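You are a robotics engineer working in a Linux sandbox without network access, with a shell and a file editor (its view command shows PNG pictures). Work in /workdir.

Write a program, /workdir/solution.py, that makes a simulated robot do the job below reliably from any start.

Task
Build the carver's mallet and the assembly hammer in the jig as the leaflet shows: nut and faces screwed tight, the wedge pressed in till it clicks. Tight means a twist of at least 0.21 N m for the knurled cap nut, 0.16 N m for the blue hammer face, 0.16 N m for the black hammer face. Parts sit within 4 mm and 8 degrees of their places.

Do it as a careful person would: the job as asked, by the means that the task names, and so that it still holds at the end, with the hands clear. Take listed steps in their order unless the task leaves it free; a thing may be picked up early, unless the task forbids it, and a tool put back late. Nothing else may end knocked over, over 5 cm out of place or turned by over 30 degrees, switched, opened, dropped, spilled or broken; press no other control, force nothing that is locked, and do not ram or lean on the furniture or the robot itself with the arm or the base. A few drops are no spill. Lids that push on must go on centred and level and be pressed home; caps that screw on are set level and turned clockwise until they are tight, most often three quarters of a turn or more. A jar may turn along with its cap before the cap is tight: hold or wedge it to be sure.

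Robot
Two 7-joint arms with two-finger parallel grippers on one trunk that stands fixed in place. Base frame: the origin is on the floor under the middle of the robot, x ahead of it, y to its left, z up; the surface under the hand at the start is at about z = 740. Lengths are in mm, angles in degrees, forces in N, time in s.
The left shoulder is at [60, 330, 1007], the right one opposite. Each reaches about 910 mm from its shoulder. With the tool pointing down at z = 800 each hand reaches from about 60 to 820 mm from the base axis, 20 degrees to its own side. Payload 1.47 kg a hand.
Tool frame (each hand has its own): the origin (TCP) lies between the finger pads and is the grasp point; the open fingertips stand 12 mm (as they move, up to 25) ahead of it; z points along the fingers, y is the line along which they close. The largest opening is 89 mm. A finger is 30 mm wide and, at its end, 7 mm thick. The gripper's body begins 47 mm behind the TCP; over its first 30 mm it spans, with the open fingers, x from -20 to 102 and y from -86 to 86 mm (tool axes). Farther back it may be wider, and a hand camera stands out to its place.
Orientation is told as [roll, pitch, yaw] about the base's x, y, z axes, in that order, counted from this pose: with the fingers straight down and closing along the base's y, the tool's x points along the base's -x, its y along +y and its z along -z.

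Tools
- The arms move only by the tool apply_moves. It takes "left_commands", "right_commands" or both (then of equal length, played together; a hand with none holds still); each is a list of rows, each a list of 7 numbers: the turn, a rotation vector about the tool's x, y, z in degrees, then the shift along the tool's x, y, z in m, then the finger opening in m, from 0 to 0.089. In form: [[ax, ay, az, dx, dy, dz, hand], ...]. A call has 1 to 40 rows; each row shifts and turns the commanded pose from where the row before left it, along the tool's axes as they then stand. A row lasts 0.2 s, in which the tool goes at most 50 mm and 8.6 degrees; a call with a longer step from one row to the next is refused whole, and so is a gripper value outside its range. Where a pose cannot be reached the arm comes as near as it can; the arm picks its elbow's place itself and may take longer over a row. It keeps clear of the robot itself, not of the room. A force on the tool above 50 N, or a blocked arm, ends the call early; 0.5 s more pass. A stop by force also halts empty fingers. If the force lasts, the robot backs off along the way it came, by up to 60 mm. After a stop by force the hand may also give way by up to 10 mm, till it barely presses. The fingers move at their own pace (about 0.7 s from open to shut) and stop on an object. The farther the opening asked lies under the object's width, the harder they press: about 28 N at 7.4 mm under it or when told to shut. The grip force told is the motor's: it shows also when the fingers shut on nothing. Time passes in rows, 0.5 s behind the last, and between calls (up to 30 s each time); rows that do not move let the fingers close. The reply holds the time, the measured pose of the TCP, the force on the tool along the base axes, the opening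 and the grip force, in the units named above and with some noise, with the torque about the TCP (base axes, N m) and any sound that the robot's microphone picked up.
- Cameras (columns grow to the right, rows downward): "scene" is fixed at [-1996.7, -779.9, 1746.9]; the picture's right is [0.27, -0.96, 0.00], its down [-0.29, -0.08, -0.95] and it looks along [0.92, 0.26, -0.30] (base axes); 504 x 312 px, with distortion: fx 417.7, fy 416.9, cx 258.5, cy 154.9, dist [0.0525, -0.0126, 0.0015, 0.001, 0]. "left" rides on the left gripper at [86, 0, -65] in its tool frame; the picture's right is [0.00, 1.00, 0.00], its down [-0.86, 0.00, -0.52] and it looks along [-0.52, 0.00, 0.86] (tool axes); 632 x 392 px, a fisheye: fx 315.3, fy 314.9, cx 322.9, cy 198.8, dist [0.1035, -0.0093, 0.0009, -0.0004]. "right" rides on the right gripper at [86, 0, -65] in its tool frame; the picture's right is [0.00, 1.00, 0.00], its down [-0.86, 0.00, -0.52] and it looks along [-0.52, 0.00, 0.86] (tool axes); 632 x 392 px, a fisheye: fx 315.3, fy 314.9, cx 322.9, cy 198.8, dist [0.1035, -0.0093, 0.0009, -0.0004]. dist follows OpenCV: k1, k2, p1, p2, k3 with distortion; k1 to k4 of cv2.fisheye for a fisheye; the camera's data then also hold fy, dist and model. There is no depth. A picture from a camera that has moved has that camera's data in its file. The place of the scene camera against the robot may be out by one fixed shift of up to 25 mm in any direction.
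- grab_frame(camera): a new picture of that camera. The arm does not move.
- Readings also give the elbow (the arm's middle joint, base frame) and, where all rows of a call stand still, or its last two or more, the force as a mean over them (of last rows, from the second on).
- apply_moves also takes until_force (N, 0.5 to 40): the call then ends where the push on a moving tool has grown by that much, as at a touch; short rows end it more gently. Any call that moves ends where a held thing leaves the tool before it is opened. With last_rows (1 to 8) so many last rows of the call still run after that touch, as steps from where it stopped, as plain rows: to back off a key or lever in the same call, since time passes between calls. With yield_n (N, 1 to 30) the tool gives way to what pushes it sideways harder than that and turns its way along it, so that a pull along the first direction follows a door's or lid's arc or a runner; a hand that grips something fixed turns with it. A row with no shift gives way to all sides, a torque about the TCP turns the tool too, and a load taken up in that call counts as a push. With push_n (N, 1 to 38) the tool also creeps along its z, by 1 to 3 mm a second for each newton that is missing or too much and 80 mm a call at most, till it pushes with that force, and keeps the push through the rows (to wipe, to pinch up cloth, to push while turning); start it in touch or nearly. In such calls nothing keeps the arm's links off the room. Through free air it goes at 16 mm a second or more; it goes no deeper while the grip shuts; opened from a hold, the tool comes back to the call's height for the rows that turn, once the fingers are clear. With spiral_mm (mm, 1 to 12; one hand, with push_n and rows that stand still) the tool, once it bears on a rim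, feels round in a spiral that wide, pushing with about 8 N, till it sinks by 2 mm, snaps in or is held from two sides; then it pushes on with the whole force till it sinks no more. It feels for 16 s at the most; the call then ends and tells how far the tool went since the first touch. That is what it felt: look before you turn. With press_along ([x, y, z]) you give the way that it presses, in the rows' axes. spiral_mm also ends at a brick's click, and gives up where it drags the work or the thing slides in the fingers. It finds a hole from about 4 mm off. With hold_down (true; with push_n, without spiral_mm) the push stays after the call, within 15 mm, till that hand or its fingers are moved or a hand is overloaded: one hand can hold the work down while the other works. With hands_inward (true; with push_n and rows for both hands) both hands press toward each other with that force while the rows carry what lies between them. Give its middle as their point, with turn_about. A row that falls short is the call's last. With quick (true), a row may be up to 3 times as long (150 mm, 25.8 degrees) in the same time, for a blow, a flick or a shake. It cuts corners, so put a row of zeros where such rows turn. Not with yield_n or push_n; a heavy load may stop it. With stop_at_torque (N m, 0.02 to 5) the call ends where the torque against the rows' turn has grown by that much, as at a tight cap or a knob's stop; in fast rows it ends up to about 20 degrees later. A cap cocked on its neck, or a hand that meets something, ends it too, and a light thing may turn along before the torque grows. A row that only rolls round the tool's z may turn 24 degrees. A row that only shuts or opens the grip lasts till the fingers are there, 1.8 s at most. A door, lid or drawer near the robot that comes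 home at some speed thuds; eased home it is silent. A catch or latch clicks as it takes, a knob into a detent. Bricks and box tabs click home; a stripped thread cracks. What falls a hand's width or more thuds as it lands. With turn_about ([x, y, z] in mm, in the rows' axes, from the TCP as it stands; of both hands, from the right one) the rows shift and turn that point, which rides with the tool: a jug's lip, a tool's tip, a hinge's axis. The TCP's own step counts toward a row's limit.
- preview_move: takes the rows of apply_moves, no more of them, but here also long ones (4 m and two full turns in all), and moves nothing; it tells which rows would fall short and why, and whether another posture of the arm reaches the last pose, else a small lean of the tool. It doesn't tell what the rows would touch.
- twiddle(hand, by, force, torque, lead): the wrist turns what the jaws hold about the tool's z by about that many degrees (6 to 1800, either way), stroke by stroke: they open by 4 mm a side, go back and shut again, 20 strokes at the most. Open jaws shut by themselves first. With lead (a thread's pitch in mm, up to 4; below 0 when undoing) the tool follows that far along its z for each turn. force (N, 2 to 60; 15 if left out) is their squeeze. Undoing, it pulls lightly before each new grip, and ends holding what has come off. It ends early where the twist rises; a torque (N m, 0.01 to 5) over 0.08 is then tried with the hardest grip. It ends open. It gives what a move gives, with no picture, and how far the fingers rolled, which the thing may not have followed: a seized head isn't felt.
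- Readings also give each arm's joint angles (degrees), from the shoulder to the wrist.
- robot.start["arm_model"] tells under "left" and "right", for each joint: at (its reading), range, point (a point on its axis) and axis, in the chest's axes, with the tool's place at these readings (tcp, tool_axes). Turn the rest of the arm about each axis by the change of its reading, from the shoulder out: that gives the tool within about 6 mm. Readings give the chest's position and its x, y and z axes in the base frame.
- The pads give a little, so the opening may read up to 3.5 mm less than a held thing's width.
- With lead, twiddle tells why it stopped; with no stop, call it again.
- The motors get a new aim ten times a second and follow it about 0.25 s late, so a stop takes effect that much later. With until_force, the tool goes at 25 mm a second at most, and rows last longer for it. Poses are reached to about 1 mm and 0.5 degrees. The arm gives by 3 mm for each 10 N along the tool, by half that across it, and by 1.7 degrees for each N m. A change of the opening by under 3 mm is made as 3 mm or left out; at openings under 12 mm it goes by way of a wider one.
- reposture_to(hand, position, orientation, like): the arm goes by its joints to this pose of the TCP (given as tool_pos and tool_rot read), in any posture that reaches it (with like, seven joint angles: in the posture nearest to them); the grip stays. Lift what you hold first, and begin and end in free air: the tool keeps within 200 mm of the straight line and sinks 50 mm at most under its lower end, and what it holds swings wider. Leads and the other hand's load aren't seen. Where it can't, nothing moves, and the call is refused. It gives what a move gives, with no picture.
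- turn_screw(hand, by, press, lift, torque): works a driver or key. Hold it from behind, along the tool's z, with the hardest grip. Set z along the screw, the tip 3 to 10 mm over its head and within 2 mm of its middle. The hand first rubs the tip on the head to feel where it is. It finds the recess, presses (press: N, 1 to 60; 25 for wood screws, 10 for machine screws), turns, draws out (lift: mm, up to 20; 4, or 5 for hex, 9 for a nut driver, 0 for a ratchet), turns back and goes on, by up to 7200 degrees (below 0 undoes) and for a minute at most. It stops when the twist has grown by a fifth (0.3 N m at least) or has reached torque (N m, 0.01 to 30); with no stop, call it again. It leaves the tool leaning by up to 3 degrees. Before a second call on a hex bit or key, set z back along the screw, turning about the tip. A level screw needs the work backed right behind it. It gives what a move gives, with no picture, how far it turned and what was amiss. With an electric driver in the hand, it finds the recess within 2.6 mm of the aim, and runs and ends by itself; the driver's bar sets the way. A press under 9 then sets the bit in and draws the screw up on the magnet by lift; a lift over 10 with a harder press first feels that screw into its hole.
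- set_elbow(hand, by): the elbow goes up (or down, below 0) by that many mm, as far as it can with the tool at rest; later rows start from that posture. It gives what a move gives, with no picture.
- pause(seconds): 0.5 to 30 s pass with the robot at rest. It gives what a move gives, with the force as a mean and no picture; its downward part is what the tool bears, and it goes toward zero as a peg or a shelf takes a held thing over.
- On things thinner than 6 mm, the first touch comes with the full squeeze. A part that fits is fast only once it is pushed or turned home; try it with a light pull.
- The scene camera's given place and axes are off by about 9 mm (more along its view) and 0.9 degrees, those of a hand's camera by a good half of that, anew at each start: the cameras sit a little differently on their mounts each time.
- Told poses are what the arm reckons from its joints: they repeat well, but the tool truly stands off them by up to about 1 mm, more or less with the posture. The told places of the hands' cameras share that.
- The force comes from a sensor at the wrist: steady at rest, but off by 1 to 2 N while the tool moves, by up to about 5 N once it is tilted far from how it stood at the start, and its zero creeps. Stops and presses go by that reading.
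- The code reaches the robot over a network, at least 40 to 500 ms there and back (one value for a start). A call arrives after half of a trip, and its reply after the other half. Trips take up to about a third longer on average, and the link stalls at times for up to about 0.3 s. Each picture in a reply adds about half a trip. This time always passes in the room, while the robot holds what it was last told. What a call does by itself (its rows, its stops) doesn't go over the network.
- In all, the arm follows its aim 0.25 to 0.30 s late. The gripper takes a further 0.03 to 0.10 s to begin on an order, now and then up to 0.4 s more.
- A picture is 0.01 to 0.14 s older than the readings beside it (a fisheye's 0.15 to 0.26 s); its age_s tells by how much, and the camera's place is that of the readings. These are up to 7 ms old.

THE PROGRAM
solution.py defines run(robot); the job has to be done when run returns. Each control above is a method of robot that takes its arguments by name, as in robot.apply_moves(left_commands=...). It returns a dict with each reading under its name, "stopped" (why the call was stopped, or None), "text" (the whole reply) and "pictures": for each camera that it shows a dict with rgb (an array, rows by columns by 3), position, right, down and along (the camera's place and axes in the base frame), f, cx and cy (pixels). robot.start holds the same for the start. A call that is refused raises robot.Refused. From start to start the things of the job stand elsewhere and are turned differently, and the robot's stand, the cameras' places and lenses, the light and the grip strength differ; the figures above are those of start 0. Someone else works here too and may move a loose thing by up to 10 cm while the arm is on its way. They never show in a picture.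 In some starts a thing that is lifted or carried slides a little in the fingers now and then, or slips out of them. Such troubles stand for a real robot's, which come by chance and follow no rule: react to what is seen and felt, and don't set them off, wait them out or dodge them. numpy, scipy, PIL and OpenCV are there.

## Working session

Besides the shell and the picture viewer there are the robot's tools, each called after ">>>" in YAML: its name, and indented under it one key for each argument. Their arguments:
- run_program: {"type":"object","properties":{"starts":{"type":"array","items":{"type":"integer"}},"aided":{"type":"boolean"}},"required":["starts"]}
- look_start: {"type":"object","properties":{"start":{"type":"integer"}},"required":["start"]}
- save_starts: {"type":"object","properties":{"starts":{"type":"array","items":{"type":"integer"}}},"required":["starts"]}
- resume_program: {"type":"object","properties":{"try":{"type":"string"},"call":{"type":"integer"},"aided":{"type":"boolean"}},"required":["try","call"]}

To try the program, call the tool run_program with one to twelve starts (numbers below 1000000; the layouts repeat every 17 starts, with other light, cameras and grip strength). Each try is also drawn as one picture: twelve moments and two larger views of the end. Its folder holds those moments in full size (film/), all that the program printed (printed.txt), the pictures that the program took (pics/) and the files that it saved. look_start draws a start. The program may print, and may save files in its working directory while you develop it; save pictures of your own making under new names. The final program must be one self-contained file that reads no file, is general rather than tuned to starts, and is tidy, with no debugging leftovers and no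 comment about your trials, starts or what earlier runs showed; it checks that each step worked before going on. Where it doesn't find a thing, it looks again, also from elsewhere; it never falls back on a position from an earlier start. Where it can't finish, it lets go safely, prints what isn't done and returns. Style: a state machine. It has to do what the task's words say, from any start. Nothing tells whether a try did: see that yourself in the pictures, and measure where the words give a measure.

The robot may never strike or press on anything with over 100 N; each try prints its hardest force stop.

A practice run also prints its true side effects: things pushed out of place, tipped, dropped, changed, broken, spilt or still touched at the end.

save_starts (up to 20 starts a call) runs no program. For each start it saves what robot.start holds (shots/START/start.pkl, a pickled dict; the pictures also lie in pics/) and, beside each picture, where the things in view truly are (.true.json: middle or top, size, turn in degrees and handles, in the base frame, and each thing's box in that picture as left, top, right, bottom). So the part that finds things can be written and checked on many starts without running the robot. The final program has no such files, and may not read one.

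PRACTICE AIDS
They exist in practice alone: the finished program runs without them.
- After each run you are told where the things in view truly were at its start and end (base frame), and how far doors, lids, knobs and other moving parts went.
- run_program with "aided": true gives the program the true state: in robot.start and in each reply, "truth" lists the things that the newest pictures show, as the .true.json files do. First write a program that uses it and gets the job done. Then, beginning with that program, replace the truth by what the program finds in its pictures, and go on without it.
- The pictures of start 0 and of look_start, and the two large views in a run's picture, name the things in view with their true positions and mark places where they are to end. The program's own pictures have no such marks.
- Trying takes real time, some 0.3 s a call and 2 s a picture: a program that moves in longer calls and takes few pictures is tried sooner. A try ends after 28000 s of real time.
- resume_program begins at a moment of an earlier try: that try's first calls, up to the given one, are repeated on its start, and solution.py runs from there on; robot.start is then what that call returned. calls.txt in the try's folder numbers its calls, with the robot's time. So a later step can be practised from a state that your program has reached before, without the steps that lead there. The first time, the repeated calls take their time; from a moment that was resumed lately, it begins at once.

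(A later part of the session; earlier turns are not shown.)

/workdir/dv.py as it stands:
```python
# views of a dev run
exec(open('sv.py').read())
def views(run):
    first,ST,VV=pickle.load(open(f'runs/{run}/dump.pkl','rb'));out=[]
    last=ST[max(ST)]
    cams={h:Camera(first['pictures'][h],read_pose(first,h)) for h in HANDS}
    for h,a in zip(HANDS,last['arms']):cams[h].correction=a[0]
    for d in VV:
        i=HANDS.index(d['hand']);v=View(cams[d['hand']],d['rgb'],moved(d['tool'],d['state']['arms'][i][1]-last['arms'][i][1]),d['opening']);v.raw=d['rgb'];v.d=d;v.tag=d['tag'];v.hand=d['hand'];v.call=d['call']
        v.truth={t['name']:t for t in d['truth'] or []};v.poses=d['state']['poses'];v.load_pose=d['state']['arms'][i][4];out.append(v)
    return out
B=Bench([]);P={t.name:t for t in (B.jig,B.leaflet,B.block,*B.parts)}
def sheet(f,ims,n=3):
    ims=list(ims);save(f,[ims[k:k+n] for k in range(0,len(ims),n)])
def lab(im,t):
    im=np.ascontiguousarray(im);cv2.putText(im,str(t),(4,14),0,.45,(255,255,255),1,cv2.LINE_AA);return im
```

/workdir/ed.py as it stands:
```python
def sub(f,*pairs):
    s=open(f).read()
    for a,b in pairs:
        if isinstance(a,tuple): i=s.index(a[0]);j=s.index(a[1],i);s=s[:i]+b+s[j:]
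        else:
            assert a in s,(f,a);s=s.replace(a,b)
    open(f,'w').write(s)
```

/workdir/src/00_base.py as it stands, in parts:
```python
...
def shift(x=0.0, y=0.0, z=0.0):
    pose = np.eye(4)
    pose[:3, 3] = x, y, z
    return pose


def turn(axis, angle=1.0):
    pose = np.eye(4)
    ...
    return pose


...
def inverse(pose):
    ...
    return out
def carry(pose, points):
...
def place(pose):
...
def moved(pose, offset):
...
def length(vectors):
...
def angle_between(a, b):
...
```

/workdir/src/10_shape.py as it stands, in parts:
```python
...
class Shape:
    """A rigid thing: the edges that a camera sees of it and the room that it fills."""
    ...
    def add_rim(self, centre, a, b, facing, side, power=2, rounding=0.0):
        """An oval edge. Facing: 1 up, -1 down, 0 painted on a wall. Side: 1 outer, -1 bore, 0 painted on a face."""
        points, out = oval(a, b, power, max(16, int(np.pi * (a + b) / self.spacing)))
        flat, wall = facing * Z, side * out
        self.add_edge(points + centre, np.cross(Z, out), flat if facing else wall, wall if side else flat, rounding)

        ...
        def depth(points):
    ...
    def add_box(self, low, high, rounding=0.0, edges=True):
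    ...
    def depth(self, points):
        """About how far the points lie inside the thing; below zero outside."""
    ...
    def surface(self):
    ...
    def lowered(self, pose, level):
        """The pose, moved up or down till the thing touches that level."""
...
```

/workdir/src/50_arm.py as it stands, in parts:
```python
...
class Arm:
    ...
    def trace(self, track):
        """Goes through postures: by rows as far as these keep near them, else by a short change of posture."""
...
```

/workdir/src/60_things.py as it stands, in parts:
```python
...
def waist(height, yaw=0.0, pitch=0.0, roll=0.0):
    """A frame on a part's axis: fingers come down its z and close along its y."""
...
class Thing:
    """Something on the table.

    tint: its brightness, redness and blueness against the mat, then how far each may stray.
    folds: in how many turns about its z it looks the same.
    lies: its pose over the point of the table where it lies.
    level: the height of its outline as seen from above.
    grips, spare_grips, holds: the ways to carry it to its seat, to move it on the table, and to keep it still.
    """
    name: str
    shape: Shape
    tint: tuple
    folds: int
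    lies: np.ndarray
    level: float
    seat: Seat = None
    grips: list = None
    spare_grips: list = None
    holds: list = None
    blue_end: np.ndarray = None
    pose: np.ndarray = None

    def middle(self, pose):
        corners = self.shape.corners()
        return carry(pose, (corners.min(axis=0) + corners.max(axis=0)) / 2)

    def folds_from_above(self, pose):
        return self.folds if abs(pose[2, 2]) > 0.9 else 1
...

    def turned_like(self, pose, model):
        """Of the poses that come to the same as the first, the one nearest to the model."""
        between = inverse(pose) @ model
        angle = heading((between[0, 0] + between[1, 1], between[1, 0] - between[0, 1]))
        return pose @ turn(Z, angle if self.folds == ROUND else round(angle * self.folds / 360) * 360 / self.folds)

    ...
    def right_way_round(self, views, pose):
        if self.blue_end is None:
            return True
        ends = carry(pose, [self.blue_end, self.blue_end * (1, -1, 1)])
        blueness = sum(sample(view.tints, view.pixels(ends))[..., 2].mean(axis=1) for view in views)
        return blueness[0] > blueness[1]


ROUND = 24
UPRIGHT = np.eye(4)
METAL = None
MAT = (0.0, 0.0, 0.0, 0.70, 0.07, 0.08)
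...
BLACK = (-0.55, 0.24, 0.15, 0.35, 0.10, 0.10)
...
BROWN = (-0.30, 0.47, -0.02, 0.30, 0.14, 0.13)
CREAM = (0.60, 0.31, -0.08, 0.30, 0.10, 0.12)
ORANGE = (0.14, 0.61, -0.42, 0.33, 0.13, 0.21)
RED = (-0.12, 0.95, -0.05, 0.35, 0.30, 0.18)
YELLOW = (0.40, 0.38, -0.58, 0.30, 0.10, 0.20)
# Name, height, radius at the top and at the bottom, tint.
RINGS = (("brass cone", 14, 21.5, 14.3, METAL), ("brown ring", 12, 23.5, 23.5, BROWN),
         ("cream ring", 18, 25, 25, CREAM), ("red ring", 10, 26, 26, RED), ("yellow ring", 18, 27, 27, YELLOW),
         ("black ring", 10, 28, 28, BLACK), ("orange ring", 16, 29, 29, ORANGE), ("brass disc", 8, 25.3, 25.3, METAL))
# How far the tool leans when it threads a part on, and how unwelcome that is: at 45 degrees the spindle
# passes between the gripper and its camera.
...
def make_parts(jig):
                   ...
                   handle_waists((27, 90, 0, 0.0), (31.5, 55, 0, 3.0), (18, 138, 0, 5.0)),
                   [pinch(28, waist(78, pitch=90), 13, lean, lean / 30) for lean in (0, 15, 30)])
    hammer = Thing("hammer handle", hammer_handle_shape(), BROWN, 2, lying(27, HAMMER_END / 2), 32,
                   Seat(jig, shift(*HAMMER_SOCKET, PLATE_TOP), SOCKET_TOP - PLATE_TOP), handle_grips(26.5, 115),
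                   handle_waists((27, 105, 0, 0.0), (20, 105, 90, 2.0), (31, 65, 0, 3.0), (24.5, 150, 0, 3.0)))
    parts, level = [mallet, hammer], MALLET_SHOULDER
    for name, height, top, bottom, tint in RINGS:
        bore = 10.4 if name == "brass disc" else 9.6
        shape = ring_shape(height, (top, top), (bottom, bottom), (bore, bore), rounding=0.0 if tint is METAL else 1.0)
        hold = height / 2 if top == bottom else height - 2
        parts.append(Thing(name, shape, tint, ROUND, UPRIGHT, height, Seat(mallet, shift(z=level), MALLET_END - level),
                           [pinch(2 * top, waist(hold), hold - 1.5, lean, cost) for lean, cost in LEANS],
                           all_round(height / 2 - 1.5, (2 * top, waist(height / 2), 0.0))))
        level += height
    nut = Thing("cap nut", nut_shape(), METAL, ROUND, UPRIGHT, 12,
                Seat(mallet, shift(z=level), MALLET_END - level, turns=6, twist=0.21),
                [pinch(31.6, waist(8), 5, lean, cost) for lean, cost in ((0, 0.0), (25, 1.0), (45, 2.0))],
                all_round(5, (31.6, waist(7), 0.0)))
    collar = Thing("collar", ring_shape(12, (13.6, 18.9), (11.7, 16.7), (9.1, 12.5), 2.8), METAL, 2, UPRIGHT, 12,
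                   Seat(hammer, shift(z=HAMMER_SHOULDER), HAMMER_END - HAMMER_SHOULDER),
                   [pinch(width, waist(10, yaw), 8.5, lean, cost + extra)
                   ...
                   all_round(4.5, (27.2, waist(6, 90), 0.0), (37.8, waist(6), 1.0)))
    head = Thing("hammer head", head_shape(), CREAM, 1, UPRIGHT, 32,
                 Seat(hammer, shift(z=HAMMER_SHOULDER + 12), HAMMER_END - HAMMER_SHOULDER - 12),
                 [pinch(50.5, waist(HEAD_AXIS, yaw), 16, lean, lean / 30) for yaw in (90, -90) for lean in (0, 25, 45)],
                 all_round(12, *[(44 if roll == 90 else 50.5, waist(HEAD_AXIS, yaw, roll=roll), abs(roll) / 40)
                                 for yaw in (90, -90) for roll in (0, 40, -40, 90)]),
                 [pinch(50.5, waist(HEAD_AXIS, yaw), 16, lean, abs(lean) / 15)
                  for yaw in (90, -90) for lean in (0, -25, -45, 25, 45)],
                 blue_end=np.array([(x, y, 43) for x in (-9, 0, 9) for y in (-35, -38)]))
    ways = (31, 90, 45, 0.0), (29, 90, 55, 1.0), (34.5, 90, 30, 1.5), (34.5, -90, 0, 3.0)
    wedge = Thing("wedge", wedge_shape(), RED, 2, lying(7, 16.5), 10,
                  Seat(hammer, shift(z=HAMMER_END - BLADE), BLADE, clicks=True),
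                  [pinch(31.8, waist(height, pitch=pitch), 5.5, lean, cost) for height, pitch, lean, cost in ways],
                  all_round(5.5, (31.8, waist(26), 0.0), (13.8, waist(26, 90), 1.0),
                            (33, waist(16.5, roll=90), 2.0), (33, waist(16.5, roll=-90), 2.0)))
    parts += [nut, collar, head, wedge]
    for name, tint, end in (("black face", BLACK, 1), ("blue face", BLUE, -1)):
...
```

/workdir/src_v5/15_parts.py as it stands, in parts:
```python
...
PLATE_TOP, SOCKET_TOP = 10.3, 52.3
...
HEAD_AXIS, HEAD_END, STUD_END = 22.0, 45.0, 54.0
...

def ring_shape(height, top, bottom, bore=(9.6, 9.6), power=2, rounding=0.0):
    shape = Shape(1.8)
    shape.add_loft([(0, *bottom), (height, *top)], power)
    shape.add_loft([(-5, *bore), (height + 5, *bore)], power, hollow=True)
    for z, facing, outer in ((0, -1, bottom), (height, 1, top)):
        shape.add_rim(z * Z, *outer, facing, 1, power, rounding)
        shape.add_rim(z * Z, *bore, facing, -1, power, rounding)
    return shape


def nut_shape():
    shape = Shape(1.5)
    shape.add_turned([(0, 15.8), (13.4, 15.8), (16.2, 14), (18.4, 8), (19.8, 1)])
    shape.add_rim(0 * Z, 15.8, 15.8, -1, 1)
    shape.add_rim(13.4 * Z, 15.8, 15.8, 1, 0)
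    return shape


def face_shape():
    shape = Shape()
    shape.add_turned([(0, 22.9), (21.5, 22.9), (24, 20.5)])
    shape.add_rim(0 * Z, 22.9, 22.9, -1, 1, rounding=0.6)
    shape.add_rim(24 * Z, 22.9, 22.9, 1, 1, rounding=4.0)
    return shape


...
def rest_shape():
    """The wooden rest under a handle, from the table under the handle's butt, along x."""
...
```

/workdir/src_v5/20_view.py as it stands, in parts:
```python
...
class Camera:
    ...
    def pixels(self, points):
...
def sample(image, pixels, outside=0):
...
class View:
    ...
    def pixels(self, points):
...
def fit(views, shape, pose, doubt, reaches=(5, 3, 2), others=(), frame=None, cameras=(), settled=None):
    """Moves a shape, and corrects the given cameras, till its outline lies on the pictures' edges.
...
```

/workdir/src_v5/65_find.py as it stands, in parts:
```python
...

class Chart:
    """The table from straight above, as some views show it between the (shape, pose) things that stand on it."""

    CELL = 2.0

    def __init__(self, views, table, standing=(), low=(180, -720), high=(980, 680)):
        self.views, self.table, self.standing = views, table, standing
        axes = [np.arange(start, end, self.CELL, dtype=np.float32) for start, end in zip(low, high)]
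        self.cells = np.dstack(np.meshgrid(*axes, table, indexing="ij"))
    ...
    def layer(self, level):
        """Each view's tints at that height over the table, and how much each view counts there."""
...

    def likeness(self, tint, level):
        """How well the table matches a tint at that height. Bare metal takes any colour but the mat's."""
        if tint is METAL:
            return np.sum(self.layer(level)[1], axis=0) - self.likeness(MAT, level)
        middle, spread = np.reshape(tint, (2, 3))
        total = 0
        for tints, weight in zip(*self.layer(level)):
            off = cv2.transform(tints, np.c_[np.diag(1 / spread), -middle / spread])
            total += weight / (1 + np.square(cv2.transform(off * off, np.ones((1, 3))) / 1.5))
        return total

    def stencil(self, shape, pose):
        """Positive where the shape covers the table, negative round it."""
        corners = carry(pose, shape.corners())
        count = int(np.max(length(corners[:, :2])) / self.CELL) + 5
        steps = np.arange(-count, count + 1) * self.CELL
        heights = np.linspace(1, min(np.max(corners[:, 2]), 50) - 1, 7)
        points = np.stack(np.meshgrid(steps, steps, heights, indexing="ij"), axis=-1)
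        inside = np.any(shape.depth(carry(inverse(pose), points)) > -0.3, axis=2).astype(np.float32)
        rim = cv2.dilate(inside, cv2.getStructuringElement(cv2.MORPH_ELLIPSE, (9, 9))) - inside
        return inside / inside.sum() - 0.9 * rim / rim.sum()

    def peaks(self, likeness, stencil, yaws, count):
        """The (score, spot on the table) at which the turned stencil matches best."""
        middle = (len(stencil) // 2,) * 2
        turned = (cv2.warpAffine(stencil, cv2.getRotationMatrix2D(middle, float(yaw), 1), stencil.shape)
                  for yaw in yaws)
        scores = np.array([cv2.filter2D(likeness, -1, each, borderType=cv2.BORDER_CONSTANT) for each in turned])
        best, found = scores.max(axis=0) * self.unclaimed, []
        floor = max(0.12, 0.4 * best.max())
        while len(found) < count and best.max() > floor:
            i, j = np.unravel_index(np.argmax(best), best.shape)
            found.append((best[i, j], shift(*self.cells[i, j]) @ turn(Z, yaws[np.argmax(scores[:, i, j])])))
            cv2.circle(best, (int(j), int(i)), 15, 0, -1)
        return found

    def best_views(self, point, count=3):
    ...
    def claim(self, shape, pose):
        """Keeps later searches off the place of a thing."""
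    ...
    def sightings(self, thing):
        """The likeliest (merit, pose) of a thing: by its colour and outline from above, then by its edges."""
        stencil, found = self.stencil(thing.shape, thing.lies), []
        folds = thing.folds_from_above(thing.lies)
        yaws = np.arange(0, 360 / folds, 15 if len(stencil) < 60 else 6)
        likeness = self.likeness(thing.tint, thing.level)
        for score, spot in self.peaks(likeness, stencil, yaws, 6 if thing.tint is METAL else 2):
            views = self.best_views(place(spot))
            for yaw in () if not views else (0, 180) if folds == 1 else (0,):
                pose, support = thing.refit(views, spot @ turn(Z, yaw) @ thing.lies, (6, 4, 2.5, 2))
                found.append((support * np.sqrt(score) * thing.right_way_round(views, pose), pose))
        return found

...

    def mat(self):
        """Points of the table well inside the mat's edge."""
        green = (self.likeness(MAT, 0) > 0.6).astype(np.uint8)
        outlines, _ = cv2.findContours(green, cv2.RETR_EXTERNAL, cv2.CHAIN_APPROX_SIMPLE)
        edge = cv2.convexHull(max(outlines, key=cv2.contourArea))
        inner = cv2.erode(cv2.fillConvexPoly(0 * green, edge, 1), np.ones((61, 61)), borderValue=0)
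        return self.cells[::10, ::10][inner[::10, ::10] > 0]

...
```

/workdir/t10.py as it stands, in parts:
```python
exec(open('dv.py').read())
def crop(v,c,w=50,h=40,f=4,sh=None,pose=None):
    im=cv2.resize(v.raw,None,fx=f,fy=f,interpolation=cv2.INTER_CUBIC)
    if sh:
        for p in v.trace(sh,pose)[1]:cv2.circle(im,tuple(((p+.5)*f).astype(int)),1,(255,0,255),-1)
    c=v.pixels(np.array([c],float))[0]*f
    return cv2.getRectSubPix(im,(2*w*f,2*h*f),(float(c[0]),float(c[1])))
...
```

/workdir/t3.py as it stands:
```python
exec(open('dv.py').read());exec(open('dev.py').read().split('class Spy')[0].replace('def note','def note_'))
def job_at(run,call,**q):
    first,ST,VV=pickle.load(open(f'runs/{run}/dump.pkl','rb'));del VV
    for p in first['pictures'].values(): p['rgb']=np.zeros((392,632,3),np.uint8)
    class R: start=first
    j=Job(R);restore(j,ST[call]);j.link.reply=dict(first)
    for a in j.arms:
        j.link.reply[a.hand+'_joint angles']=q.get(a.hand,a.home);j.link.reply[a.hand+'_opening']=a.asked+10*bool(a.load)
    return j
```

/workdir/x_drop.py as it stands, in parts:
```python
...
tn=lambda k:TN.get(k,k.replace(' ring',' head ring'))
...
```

View /workdir/v/a.png

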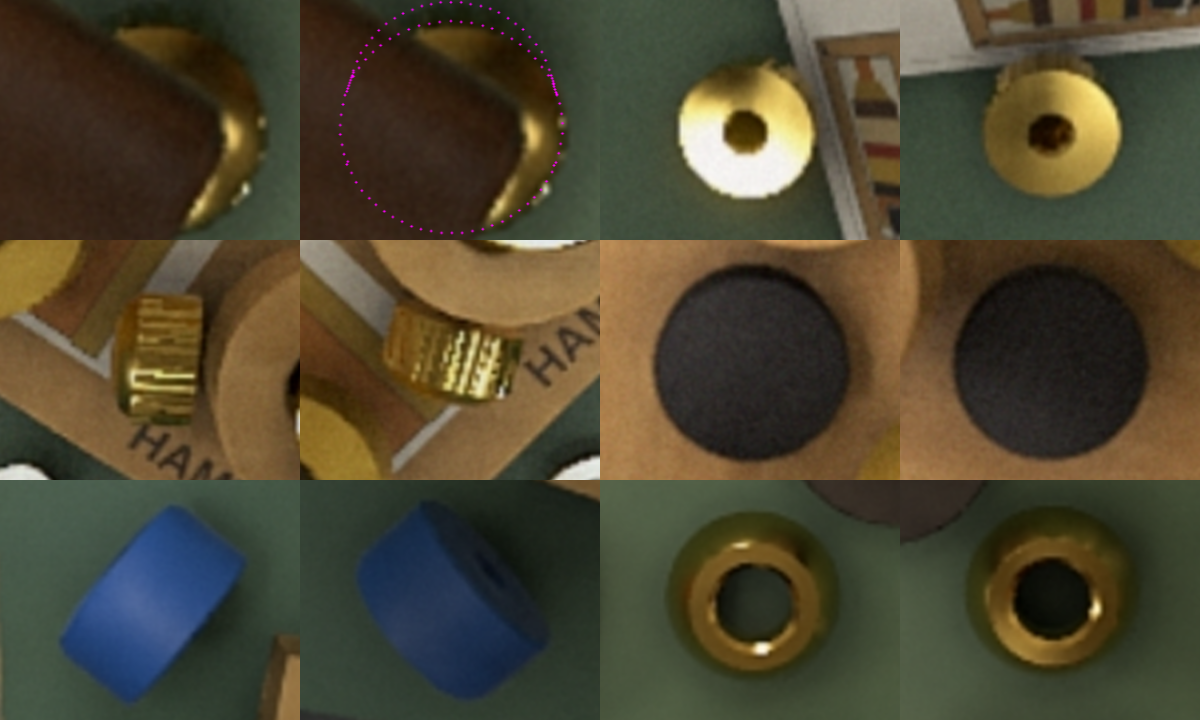

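```bash
cd /workdir && cat > e1.py <<'E'
exec(open('ed.py').read())
sub('src/15_parts.py',("    shape.add_rim(13.4 * Z, 15.8, 15.8, 1, 0)\n","    shape.add_rim(0 * Z, 5, 5, -1, 0)\n    shape.add_rim(13.4 * Z, 15.8, 15.8, 1, 0)\n"),
("    shape.add_rim(24 * Z, 22.9","    shape.add_rim(0 * Z, 5, 5, -1, 0)\n    shape.add_rim(24 * Z, 22.9"))
sub('src/60_things.py',('''    def turned_like(self''','''    def ways_to_lie(self):
        """Its poses on a table: as it is laid out, and on each other side that looks different."""
        ways = {}
        for side in (UPRIGHT, turn(X, 180), turn(Y, 90), turn(Y, -90), turn(X, 90), turn(X, -90)):
            pose = side @ self.lies
            pose = self.shape.lowered(moved(pose, -self.middle(pose)), 0)
            heights = carry(pose, self.shape.surface)[:, 2]
            if np.max(heights) < 60:
                ways.setdefault((round(np.max(heights)), round(2 * np.mean(heights))), pose)
        return list(ways.values())

    def turned_like(self'''))
sub('src/65_find.py',(('    def likeness(self','    def stencil'),'''    def likeness(self, tint, level):
        """How well the table matches a tint at that height."""
        return sum(weight * resemblance(tints, tint) for tints, weight in zip(*self.layer(level)))

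    def changes(self, earlier, level):
        """How unlike these views are to each of the earlier chart's, at that height."""
        old = [(tints, weight < 0.01) for tints, weight in zip(*earlier.layer(level))]
        total = 0
        for tints, weight in zip(*self.layer(level)):
            offs = [cv2.transform(np.square(tints - was), np.array([[6.0, 80, 60]])) + 9 * unseen for was, unseen in old]
            total += weight * np.minimum(np.min(offs, axis=0), 1)
        return total.astype(np.float32)

'''),
('class Chart:','''def resemblance(tints, tint):
    """How well each pixel of an image matches a tint. Bare metal takes any colour but the mat's."""
    if tint is METAL:
        return 1 - resemblance(tints, MAT)
    middle, spread = np.reshape(tint, (2, 3))
    off = cv2.transform(tints, np.c_[np.diag(1 / spread), -middle / spread])
    return 1 / (1 + np.square(cv2.transform(off * off, np.ones((1, 3))) / 1.5))


class Chart:'''),
('''    def mat(self):''','''    def fallen(self, thing, earlier, others):
        """The likeliest (merit, pose) of a thing that may lie on any side, and on or against the other things."""
        def judge(views, seed, doubt, reaches):
            middle = thing.middle(seed)
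            pose, support = fit(views, thing.shape, seed, doubt, reaches, self.standing, shift(*middle))
            points = carry(pose, thing.shape.surface[::7])
            sunk = max(self.table - np.min(points[:, 2]), *(np.max(shape.depth(carry(inverse(at), points)))
                                                            for shape, at in others))
            inside = 0.85 * points + 0.15 * thing.middle(pose)
            colour = np.mean([resemblance(sample(view.tints, view.pixels(inside[None])), thing.tint) for view in views])
            edges = np.mean([np.sum(view.trace(thing.shape, pose, self.standing)[3]) for view in views])
            merit = support * min(colour / 0.3, 1) * (edges / 100) ** 0.25 / (1 + max(sunk - 1.5, 0) / 20)
            DBG.append((merit, pose, support, colour, edges, sunk, doubt[2] > 0, score, len(views)))
            return merit * thing.right_way_round(views, pose), pose

        found = [(0.0, None)]
        for lies, floor in itertools.product(thing.ways_to_lie(), (0, PLATE_TOP + 2, SOCKET_TOP + 2)):
            stencil, level = self.stencil(thing.shape, lies), floor + 1.4 * thing.middle(lies)[2]
            folds = thing.folds_from_above(lies)
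            fresh = self.likeness(thing.tint, level) * np.maximum(self.changes(earlier, level), self.unclaimed * (not floor))
            for score, spot in self.peaks(fresh, stencil, np.arange(0, 360 / folds, 15 if len(stencil) < 60 else 6), 3):
                views = self.best_views(place(spot) + floor * Z)
                for yaw in () if not views else (0, 180) if folds == 1 else (0,):
                    merit, pose = judge(views, spot @ shift(z=floor) @ turn(Z, yaw) @ lies, (5, 5, 0, 0, 0, 10), (8, 5, 3, 2))
                    found += [(1.05 * merit, pose), judge(views, pose, (5, 5, 5, 10, 10, 10), (8, 5, 3, 2, 2))]
        return max(found, key=lambda sighting: sighting[0])

    def mat(self):'''),
("best, found = scores.max(axis=0) * self.unclaimed, []","best, found = scores.max(axis=0), []"),
("        likeness = self.likeness(thing.tint, thing.level)\n        for score","        likeness = self.likeness(thing.tint, thing.level) * self.unclaimed\n        for score"))
E
python3 e1.py; cat > tfall.py <<'E'
exec(open('t3.py').read());import sys,os
DBG=[]
def cases(s):
    run=f'024_start{s}';V=views(run);G={};old=[v for v in V if v.tag[0]=='survey'];gone={}
    for v in V:
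        if v.tag and len(v.tag)>2:G.setdefault(v.tag[1],[]).append(v)
    for k,vs in G.items():
        ts=[v.truth[tn(k)] for v in vs if tn(k) in v.truth]
        if not ts or ts[-1]['centre'][2]<735:continue
        st=vs[0].d['state'];known=[(P[n].shape,p) for n,p in st['poses'].items() if p is not None and n!=k]
        yield k,ts[-1],vs,old,st,known,dict(gone)
        gone[k]=ts[-1]
def mkchart(vs,st,known,gone,c,r):
    ch=Chart(vs,st['table'],[(P[n].shape,st['poses'][n]) for n in st['done']],c[:2]-r,c[:2]+r)
    for sh,p in known+[(rest_shape(),p) for p in st['rests'][:2]]:ch.claim(sh,p)
    return ch
def ttilt(k,pose):
    a=angle_between(pose[:3,1 if k=='hammer head' else 2],Z);return 180-a if k=='black face' else a
if __name__=='__main__':
  for s in map(int,sys.argv[1:]):
    o=[];ok=[];t0=time.time();R={}
    for k,t,vs,old,st,known,gone in cases(s):
        c=np.array(t['centre'],float);cl=[v for v in vs if v.tag[0]=='close']
        if len(cl)<2 or c[2]>850:continue
        r=170 if 'handle' in k else 90 if 'head' in k else 60;c0=c+np.random.default_rng(0).uniform(-10,10,3);DBG.clear()
        m,pose=mkchart(cl,st,known,gone,c0,r).fallen(P[k],Chart(old,st['table'],(),c0[:2]-r,c0[:2]+r),known);R[k]=(t,list(DBG))
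        if pose is None:o.append(k+' NONE');continue
        e=length(P[k].middle(pose)-c);a=ttilt(k,pose);da=min(abs(a-t['tilt']),abs(180-a-t['tilt']) if 'ring' in k or 'disc' in k or 'head' in k else 999)
        if e>3 or da>7:o.append('%s(t%d f%.0f) m%.2f e%.0f a%.0f'%(k,t['tilt'],t['foot_top_z'][0]-740,m,e,a))
        else:ok.append(m)
    pickle.dump(R,open(f'drops/{s}.pkl','wb'))
    print(s,'%.0fs'%(time.time()-t0),'ok',len(ok),np.sort(ok)[:3],' | '.join(o),flush=True)
E
export OMP_NUM_THREADS=1; (python3 tfall.py 0 2 4 6 8 10 > o1.txt 2>&1 &  python3 tfall.py 1 3 5 7 9 11 > o2.txt 2>&1; wait); cat o1.txt o2.txt | cut -c1-400
```

```text
0 33s ok 14 [0.71 0.77 0.82] yellow ring(t164 f-2) m0.69 e4 a11
2 20s ok 6 [0.72 0.74 0.85] yellow ring(t166 f-2) m0.70 e5 a0 | blue face(t0 f0) m0.62 e4 a2
4 27s ok 11 [0.78 0.8  0.82] black ring(t180 f0) m0.80 e4 a3
6 23s ok 10 [0.63 0.66 0.77] collar(t180 f0) m0.51 e1 a0
8 18s ok 11 [0.63 0.73 0.81] 
10 30s ok 10 [0.65 0.75 0.8 ] cream ring(t180 f0) m0.59 e5 a3 | red ring(t180 f0) m0.63 e3 a3 | orange ring(t180 f0) m0.61 e4 a3 | cap nut(t0 f0) m0.55 e72 a87
1 23s ok 10 [0.67 0.7  0.76] 
3 32s ok 15 [0.67 0.68 0.78] 
5 30s ok 12 [0.53 0.62 0.74] collar(t0 f0) m0.77 e1 a9 | brown ring(t180 f54) m0.76 e3 a1 | yellow ring(t180 f0) m0.59 e4 a1
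7 30s ok 13 [0.75 0.78 0.81] brass cone(t165 f0) m0.50 e1 a172
9 12s ok 5 [0.74 0.75 0.9 ] 
11 32s ok 12 [0.68 0.69 0.78] yellow ring(t180 f12) m0.64 e4 a3 | cap nut(t90 f5) m0.36 e48 a109 | collar(t180 f12) m0.55 e72 a86
```

```bash
cd /workdir && cat > t13.py <<'E'
exec(open('t10.py').read().split('if __name__')[0])
ims=[]
for s,ks in ((10,('cream ring','red ring','orange ring','yellow ring')),(5,('yellow ring',)),(8,('brown ring',))):
    V=views(f'024_start{s}')
    for k in ks:
        vs=[v for v in V if v.tag and v.tag[:2]==('close',k)];t=vs[0].truth[tn(k)]
        ims+=[lab(crop(v,t['centre'],60,52,3),'%s %d'%(k,t['tilt'])) for v in vs[1:3]]
sheet('v/a.png',[cv2.resize(i,(300,260)) for i in ims],4)
E
python3 t13.py
```

```text
(no output)
```

View /workdir/v/a.png

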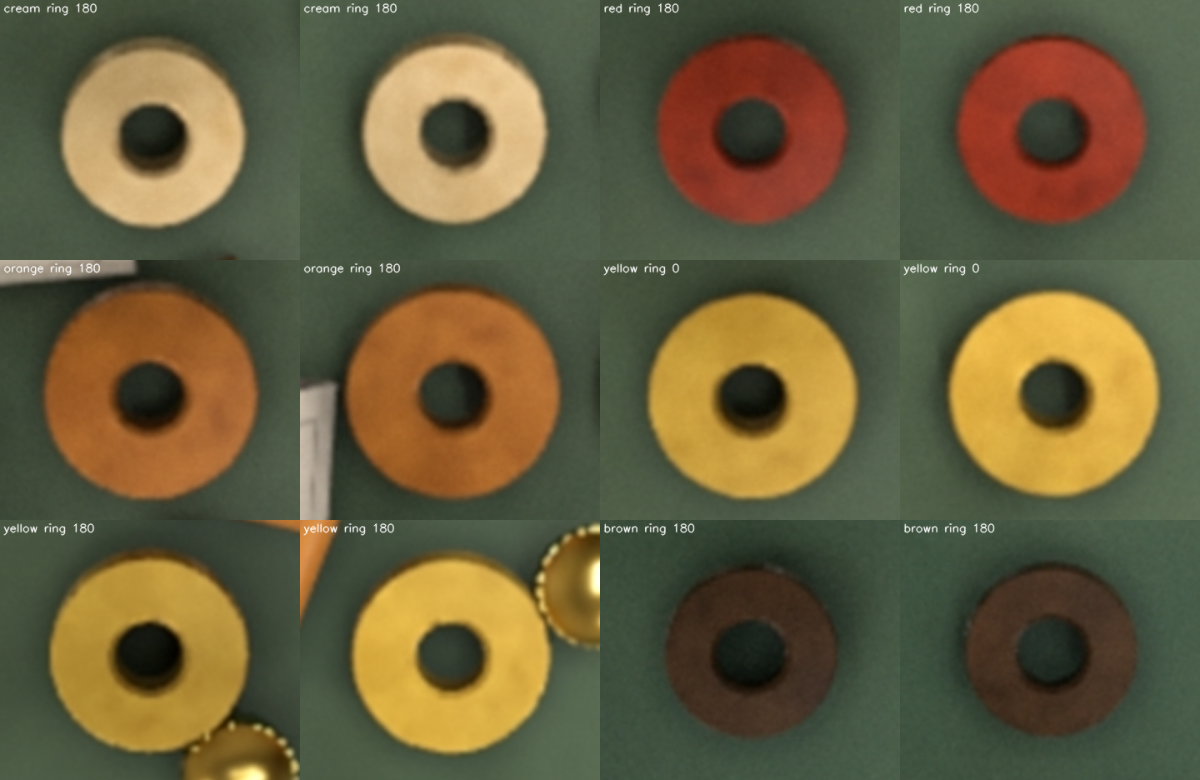

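```bash
cd /workdir; cat > t14.py <<'E'
exec(open('t10.py').read().split('if __name__')[0])
H={r[0]:r[1] for r in RINGS};H.update({'black face':24,'blue face':24});R={};ims=[]
def circ(vs,c,z,rs):
    best=[]
    for r in rs:
        s=Shape(1.5);s.add_box((0,0,-50),(1,1,-49),edges=False);s.add_rim(0*Z,r,r,1,0)
        pose,_=fit(vs,s,shift(*c[:2],z),(2,2,0,0,0,0),(2,1.5));g=0
        for v in vs:
            _,px,n,_=v.trace(s,pose);g+=length(sample(v.rgb,(px+.6*n)[None])-sample(v.rgb,(px-.6*n)[None])).mean()
        best.append(g)
    return rs[np.argmax(best)]
for s in range(12):
    V=views(f'024_start{s}')
    for k in list(H)+['hammer head']:
        vs=[v for v in V if v.tag and v.tag[:2]==('close',k) and tn(k) in v.truth]
        if len(vs)<2:continue
        t=vs[0].truth[tn(k)];tb=vs[0].d['state']['table']-740
        if k=='hammer head':
            if s in(0,3,7,4):ims.append(lab(crop(vs[1],t['centre'],50,43,3),s))
            continue
        if 'face' in k and 70<t['tilt']<110 and len(ims)<12:ims+=[lab(crop(v,t['centre'],50,43,3),t['tilt']) for v in vs[::2]]
        if t['tilt'] not in(0,180):continue
        top=t['size'][0]/2;z=t['foot_top_z'][1]+tb
        R.setdefault((k,t['tilt']),[]).append((circ(vs,t['centre'],z,np.arange(top-(8 if 'cone' in k else 4),top+1,.15)),circ(vs,t['centre'],z,np.arange(3.5 if 'face' in k else 8.5,7 if 'face' in k else 12,.15))))
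for k in sorted(R):print(k,len(R[k]),np.median(R[k],axis=0),np.std(R[k],axis=0))
sheet('v/a.png',ims[:12],4)
E
python3 t14.py
```

```text
('black face', 0) 3 [22.75  5.  ] [0.12 0.07]
('black face', 180) 6 [21.85  4.1 ] [0.22 1.08]
('black ring', 0) 7 [27.9   9.85] [0.07 0.16]
('black ring', 180) 1 [27.3  8.5] [0. 0.]
('blue face', 0) 7 [21.7  3.8] [0.07 0.7 ]
('blue face', 180) 1 [22.45  4.85] [0. 0.]
('brass cone', 0) 6 [21.6   9.33] [0.07 0.08]
('brass cone', 180) 1 [15.   8.8] [0. 0.]
('brass disc', 0) 8 [25.3  10.75] [0.26 0.97]
('brown ring', 0) 4 [23.47 10.15] [0.18 0.37]
('brown ring', 180) 3 [22.5 10. ] [0.19 0.39]
('cream ring', 0) 6 [24.9   9.25] [0.  0.2]
('cream ring', 180) 1 [23.55  9.4 ] [0. 0.]
('orange ring', 0) 9 [28.75  9.4 ] [0.07 0.2 ]
('orange ring', 180) 1 [27.7   9.55] [0. 0.]
('red ring', 0) 7 [25.6   9.85] [0.1  0.15]
('red ring', 180) 1 [24.85  9.7 ] [0. 0.]
('yellow ring', 0) 5 [26.9  9.4] [0.11 0.11]
('yellow ring', 180) 2 [25.55  9.55] [0.   0.45]
```

View /workdir/v/a.png

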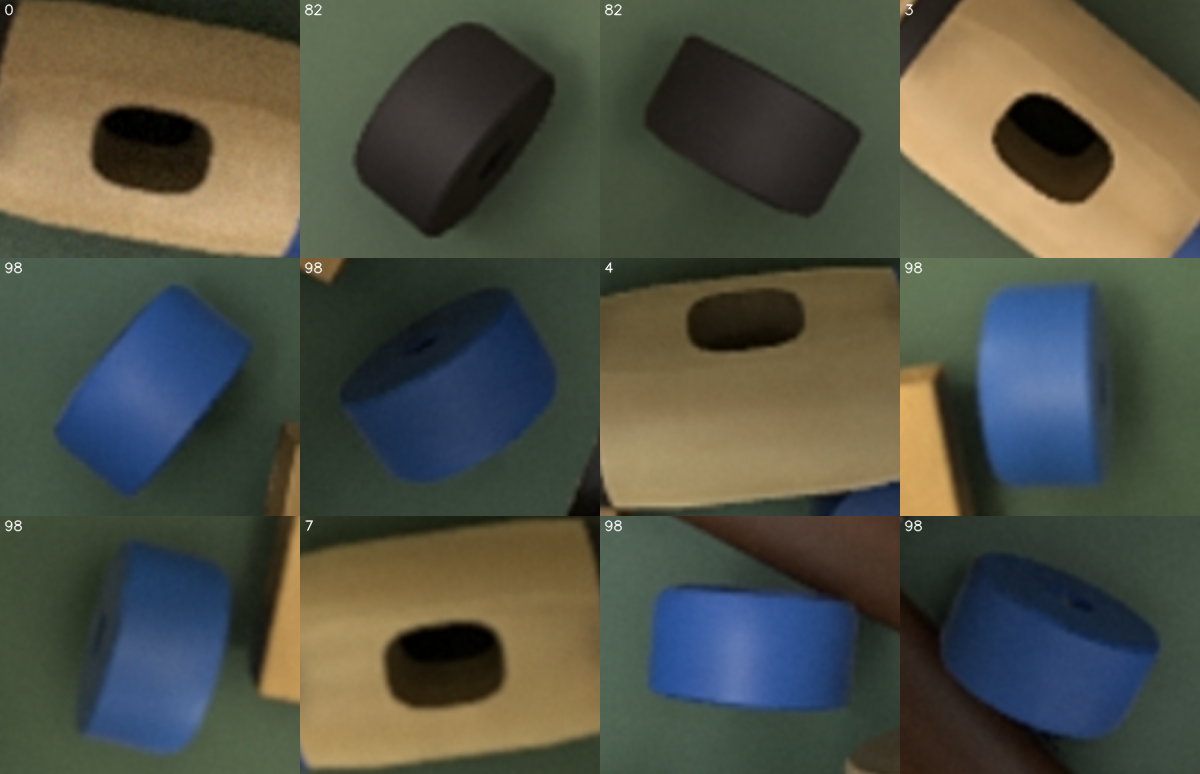

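```bash
cd /workdir && cat > e1.py <<'E'
exec(open('ed.py').read())
sub('src/60_things.py',(('RINGS = (','# How far the tool leans'),'''RINGS = (("brass cone", 14, 21.5, 14.8, METAL), ("brown ring", 12, 23.4, 22.5, BROWN),
         ("cream ring", 18, 24.8, 23.4, CREAM), ("red ring", 10, 25.6, 24.8, RED),
         ("yellow ring", 18, 27.0, 25.6, YELLOW), ("black ring", 10, 27.8, 27.0, BLACK),
         ("orange ring", 16, 28.9, 27.7, ORANGE), ("brass disc", 8, 25.3, 25.3, METAL))
'''),(", (bore, bore), rounding=0.0 if tint is METAL else 1.0)",", (bore, bore))"))
sub('src/15_parts.py',("bore=(9.6, 9.6), power=2, rounding=0.0):","bore, power=2):"),("facing, 1, power, rounding)","facing, 1, power)"),("facing, -1, power, rounding)","facing, -1, power)"))
sub('tfall.py',("        if e>3 or","""        w=max([d[0] for d in DBG if angle_between(d[1][:3,2],pose[:3,2])>60]+[0])
        if w>.93*max(d[0] for d in DBG) and 'disc' not in k and 'head' not in k:o.append('~%s t%d %.2f/%.2f'%(k,t['tilt'],w,m))
        if e>3 or"""))
E
python3 e1.py; export OMP_NUM_THREADS=1; (python3 tfall.py 0 2 4 6 8 10 > o1.txt 2>&1 &  python3 tfall.py 1 3 5 7 9 11 > o2.txt 2>&1; wait); cat o1.txt o2.txt | cut -c1-400; python3 - <<'E'
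import os;os.chdir('/workdir');exec(open('dv.py').read())
print({k:len(p.ways_to_lie()) for k,p in P.items() if p.seat})
E
```

```text
0 29s ok 14 [0.71 0.77 0.85] yellow ring(t164 f-2) m0.62 e6 a3
2 19s ok 6 [0.72 0.74 0.85] yellow ring(t166 f-2) m0.71 e5 a0 | blue face(t0 f0) m0.62 e4 a2
4 25s ok 12 [0.72 0.8  0.82] ~black face t15 0.83/0.84
6 22s ok 10 [0.63 0.66 0.77] collar(t180 f0) m0.51 e1 a0
8 17s ok 11 [0.63 0.66 0.81] ~black face t0 0.90/0.93 | ~blue face t180 0.76/0.81
10 28s ok 11 [0.65 0.73 0.75] cream ring(t180 f0) m0.63 e13 a0 | orange ring(t180 f0) m0.58 e4 a1 | ~cap nut t0 0.52/0.55 | cap nut(t0 f0) m0.55 e72 a87
1 21s ok 10 [0.56 0.67 0.76] 
3 30s ok 14 [0.67 0.68 0.83] brown ring(t165 f-2) m0.75 e5 a0
5 29s ok 12 [0.53 0.62 0.74] collar(t0 f0) m0.77 e1 a9 | brown ring(t180 f54) m0.65 e3 a5 | yellow ring(t180 f0) m0.54 e5 a0
7 28s ok 14 [0.53 0.74 0.77] ~black face t0 0.82/0.83
9 11s ok 5 [0.74 0.75 0.9 ] 
11 32s ok 12 [0.67 0.68 0.78] yellow ring(t180 f12) m0.54 e5 a1 | ~cap nut t90 0.35/0.36 | cap nut(t90 f5) m0.36 e48 a109 | ~collar t180 0.52/0.55 | collar(t180 f12) m0.55 e72 a86 | ~black face t0 0.88/0.90
{'mallet handle': 1, 'hammer handle': 2, 'brass cone': 3, 'brown ring': 2, 'cream ring': 2, 'red ring': 2, 'yellow ring': 2, 'black ring': 2, 'orange ring': 2, 'brass disc': 2, 'cap nut': 3, 'collar': 3, 'hammer head': 2, 'wedge': 4, 'black face': 3, 'blue face': 3}
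```

```bash
cd /workdir && cat > e1.py <<'E'
exec(open('ed.py').read())
sub('src/60_things.py',(('            heights = carry(pose, self.shape','        return list(ways'),'''            x, _, z = np.round(pose[2, :3])
            if self.middle(pose)[2] < 35:
                ways.setdefault((abs(x) * (self.folds != ROUND), abs(z) if self.reversible else z), pose)
'''),("    blue_end: np.ndarray = None","    reversible: bool = False\n    blue_end: np.ndarray = None"),
("    folds: in how many turns about its z it looks the same.","    folds: in how many turns about its z it looks the same. reversible: it does so upside down, too."),
("        ends = carry(pose, [self.blue_end, self.blue_end * (1, -1, 1)])\n","        ends = carry(pose, [self.blue_end, self.blue_end * (1, -1, 1)]) + HEAD_AXIS * Z\n"),
("blue_end=np.array([(x, y, 43) for x in (-9, 0, 9) for y in (-35, -38)]))","reversible=True, blue_end=np.array([(0, y, HEAD_AXIS) for y in (-34.5, -36, -37.5, -39)]))"),
("(2 * top, waist(height / 2), 0.0))))","(2 * top, waist(height / 2), 0.0)), reversible=top == bottom))"))
sub('src/10_shape.py',("power=2, rounding=0.0):\n        \"\"\"An oval","power=2, rounding=0.0, count=16):\n        \"\"\"An oval"),("max(16, int(np.pi","max(count, int(np.pi"))
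sub('src/15_parts.py',("5, 5, -1, 0)","5, 5, -1, 0, count=48)"))
E
python3 e1.py; export OMP_NUM_THREADS=1; (python3 tfall.py 0 2 4 6 8 10 > o1.txt 2>&1 &  python3 tfall.py 1 3 5 7 9 11 > o2.txt 2>&1; wait); cat o1.txt o2.txt | cut -c1-400; cat > t15.py <<'E'
exec(open('tfall.py').read().split('if __name__')[0]);exec('def crop'+open('t10.py').read().split('if __name__')[0].split('def crop')[1])
ims=[]
for a in sys.argv[1:]:
  s,name=a.split(':')
  for k,t,vs,old,st,known,gone in cases(int(s)):
    if not k.startswith(name):continue
    c=np.array(t['centre'],float);cl=[v for v in vs if v.tag[0]=='close'];r=60;DBG.clear()
    ch=mkchart(cl,st,known,gone,c,r);e=Chart(old,st['table'],(),c[:2]-r,c[:2]+r);m,pose=ch.fallen(P[k],e,known);lv=t['foot_top_z'][1]-744
    ims+=[cv2.resize(crop(v,c,60,60,3,P[k].shape,pose),(240,240)) for v in (cl+cl)[:3]]+[cv2.resize(np.dstack([np.clip(x*255,0,255).astype(np.uint8)]*3),(240,240)) for x in (ch.likeness(P[k].tint,lv),np.maximum(ch.changes(e,lv),.3*ch.unclaimed))]
    for d in sorted(DBG,key=lambda d:length(P[k].middle(d[1])-c))[:2]:print(a,'e%.0f a%.0f'%(length(P[k].middle(d[1])-c),ttilt(k,d[1])),np.array([d[0],*d[2:]],float))
sheet('v/a.png',ims,5)
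E
python3 t15.py 10:cap 11:cap 11:collar 6:collar
```

```text
0 33s ok 15 [0.71 0.77 0.85] ~black ring t0 0.84/0.89
2 23s ok 7 [0.72 0.74 0.85] blue face(t0 f0) m0.62 e4 a2
4 25s ok 11 [0.72 0.79 0.83] cap nut(t169 f-3) m0.85 e2 a180 | ~black face t15 0.83/0.85
6 23s ok 11 [0.63 0.66 0.72] 
8 20s ok 11 [0.63 0.86 0.88] ~black face t0 0.90/0.93
10 29s ok 14 [0.54 0.65 0.75] ~black ring t0 0.82/0.85 | ~cap nut t0 0.50/0.54 | ~collar t0 0.70/0.75
1 24s ok 9 [0.76 0.79 0.8 ] ~red ring t0 0.79/0.83 | ~collar t0 0.67/0.68 | collar(t0 f0) m0.68 e9 a174
3 34s ok 15 [0.67 0.68 0.81] 
5 28s ok 14 [0.53 0.62 0.74] ~collar t0 0.73/0.77 | collar(t0 f0) m0.77 e1 a9
7 28s ok 14 [0.53 0.74 0.77] ~brown ring t0 0.68/0.74 | ~red ring t0 0.84/0.88 | ~black ring t0 0.72/0.78 | ~black face t0 0.82/0.85
9 12s ok 5 [0.72 0.74 0.9 ] 
11 36s ok 14 [0.68 0.74 0.78] ~cap nut t90 0.34/0.36 | cap nut(t90 f5) m0.36 e48 a109 | ~black face t0 0.88/0.90
10:cap e1 a0 [  0.51   0.5    1.   109.     0.     0.     0.84   3.  ]
10:cap e1 a180 [  0.28   0.28   1.   112.5    0.     0.     0.83   3.  ]
11:cap e7 a1 [  0.29   0.37   1.   108.67   7.27   1.     0.43   3.  ]
11:cap e7 a0 [  0.31   0.38   1.   108.33   6.7    0.     0.43   3.  ]
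11:collar e0 a179 [  0.71   0.69   0.99 111.77  -0.2    1.     0.38   3.  ]
11:collar e0 a178 [  0.71   0.69   0.99 111.23   0.33   1.     0.37   3.  ]
6:collar e0 a177 [  0.68   0.69   0.93 111.     2.22   1.     0.42   3.  ]
6:collar e1 a177 [  0.68   0.69   0.93 110.9    2.47   1.     0.68   3.  ]
```

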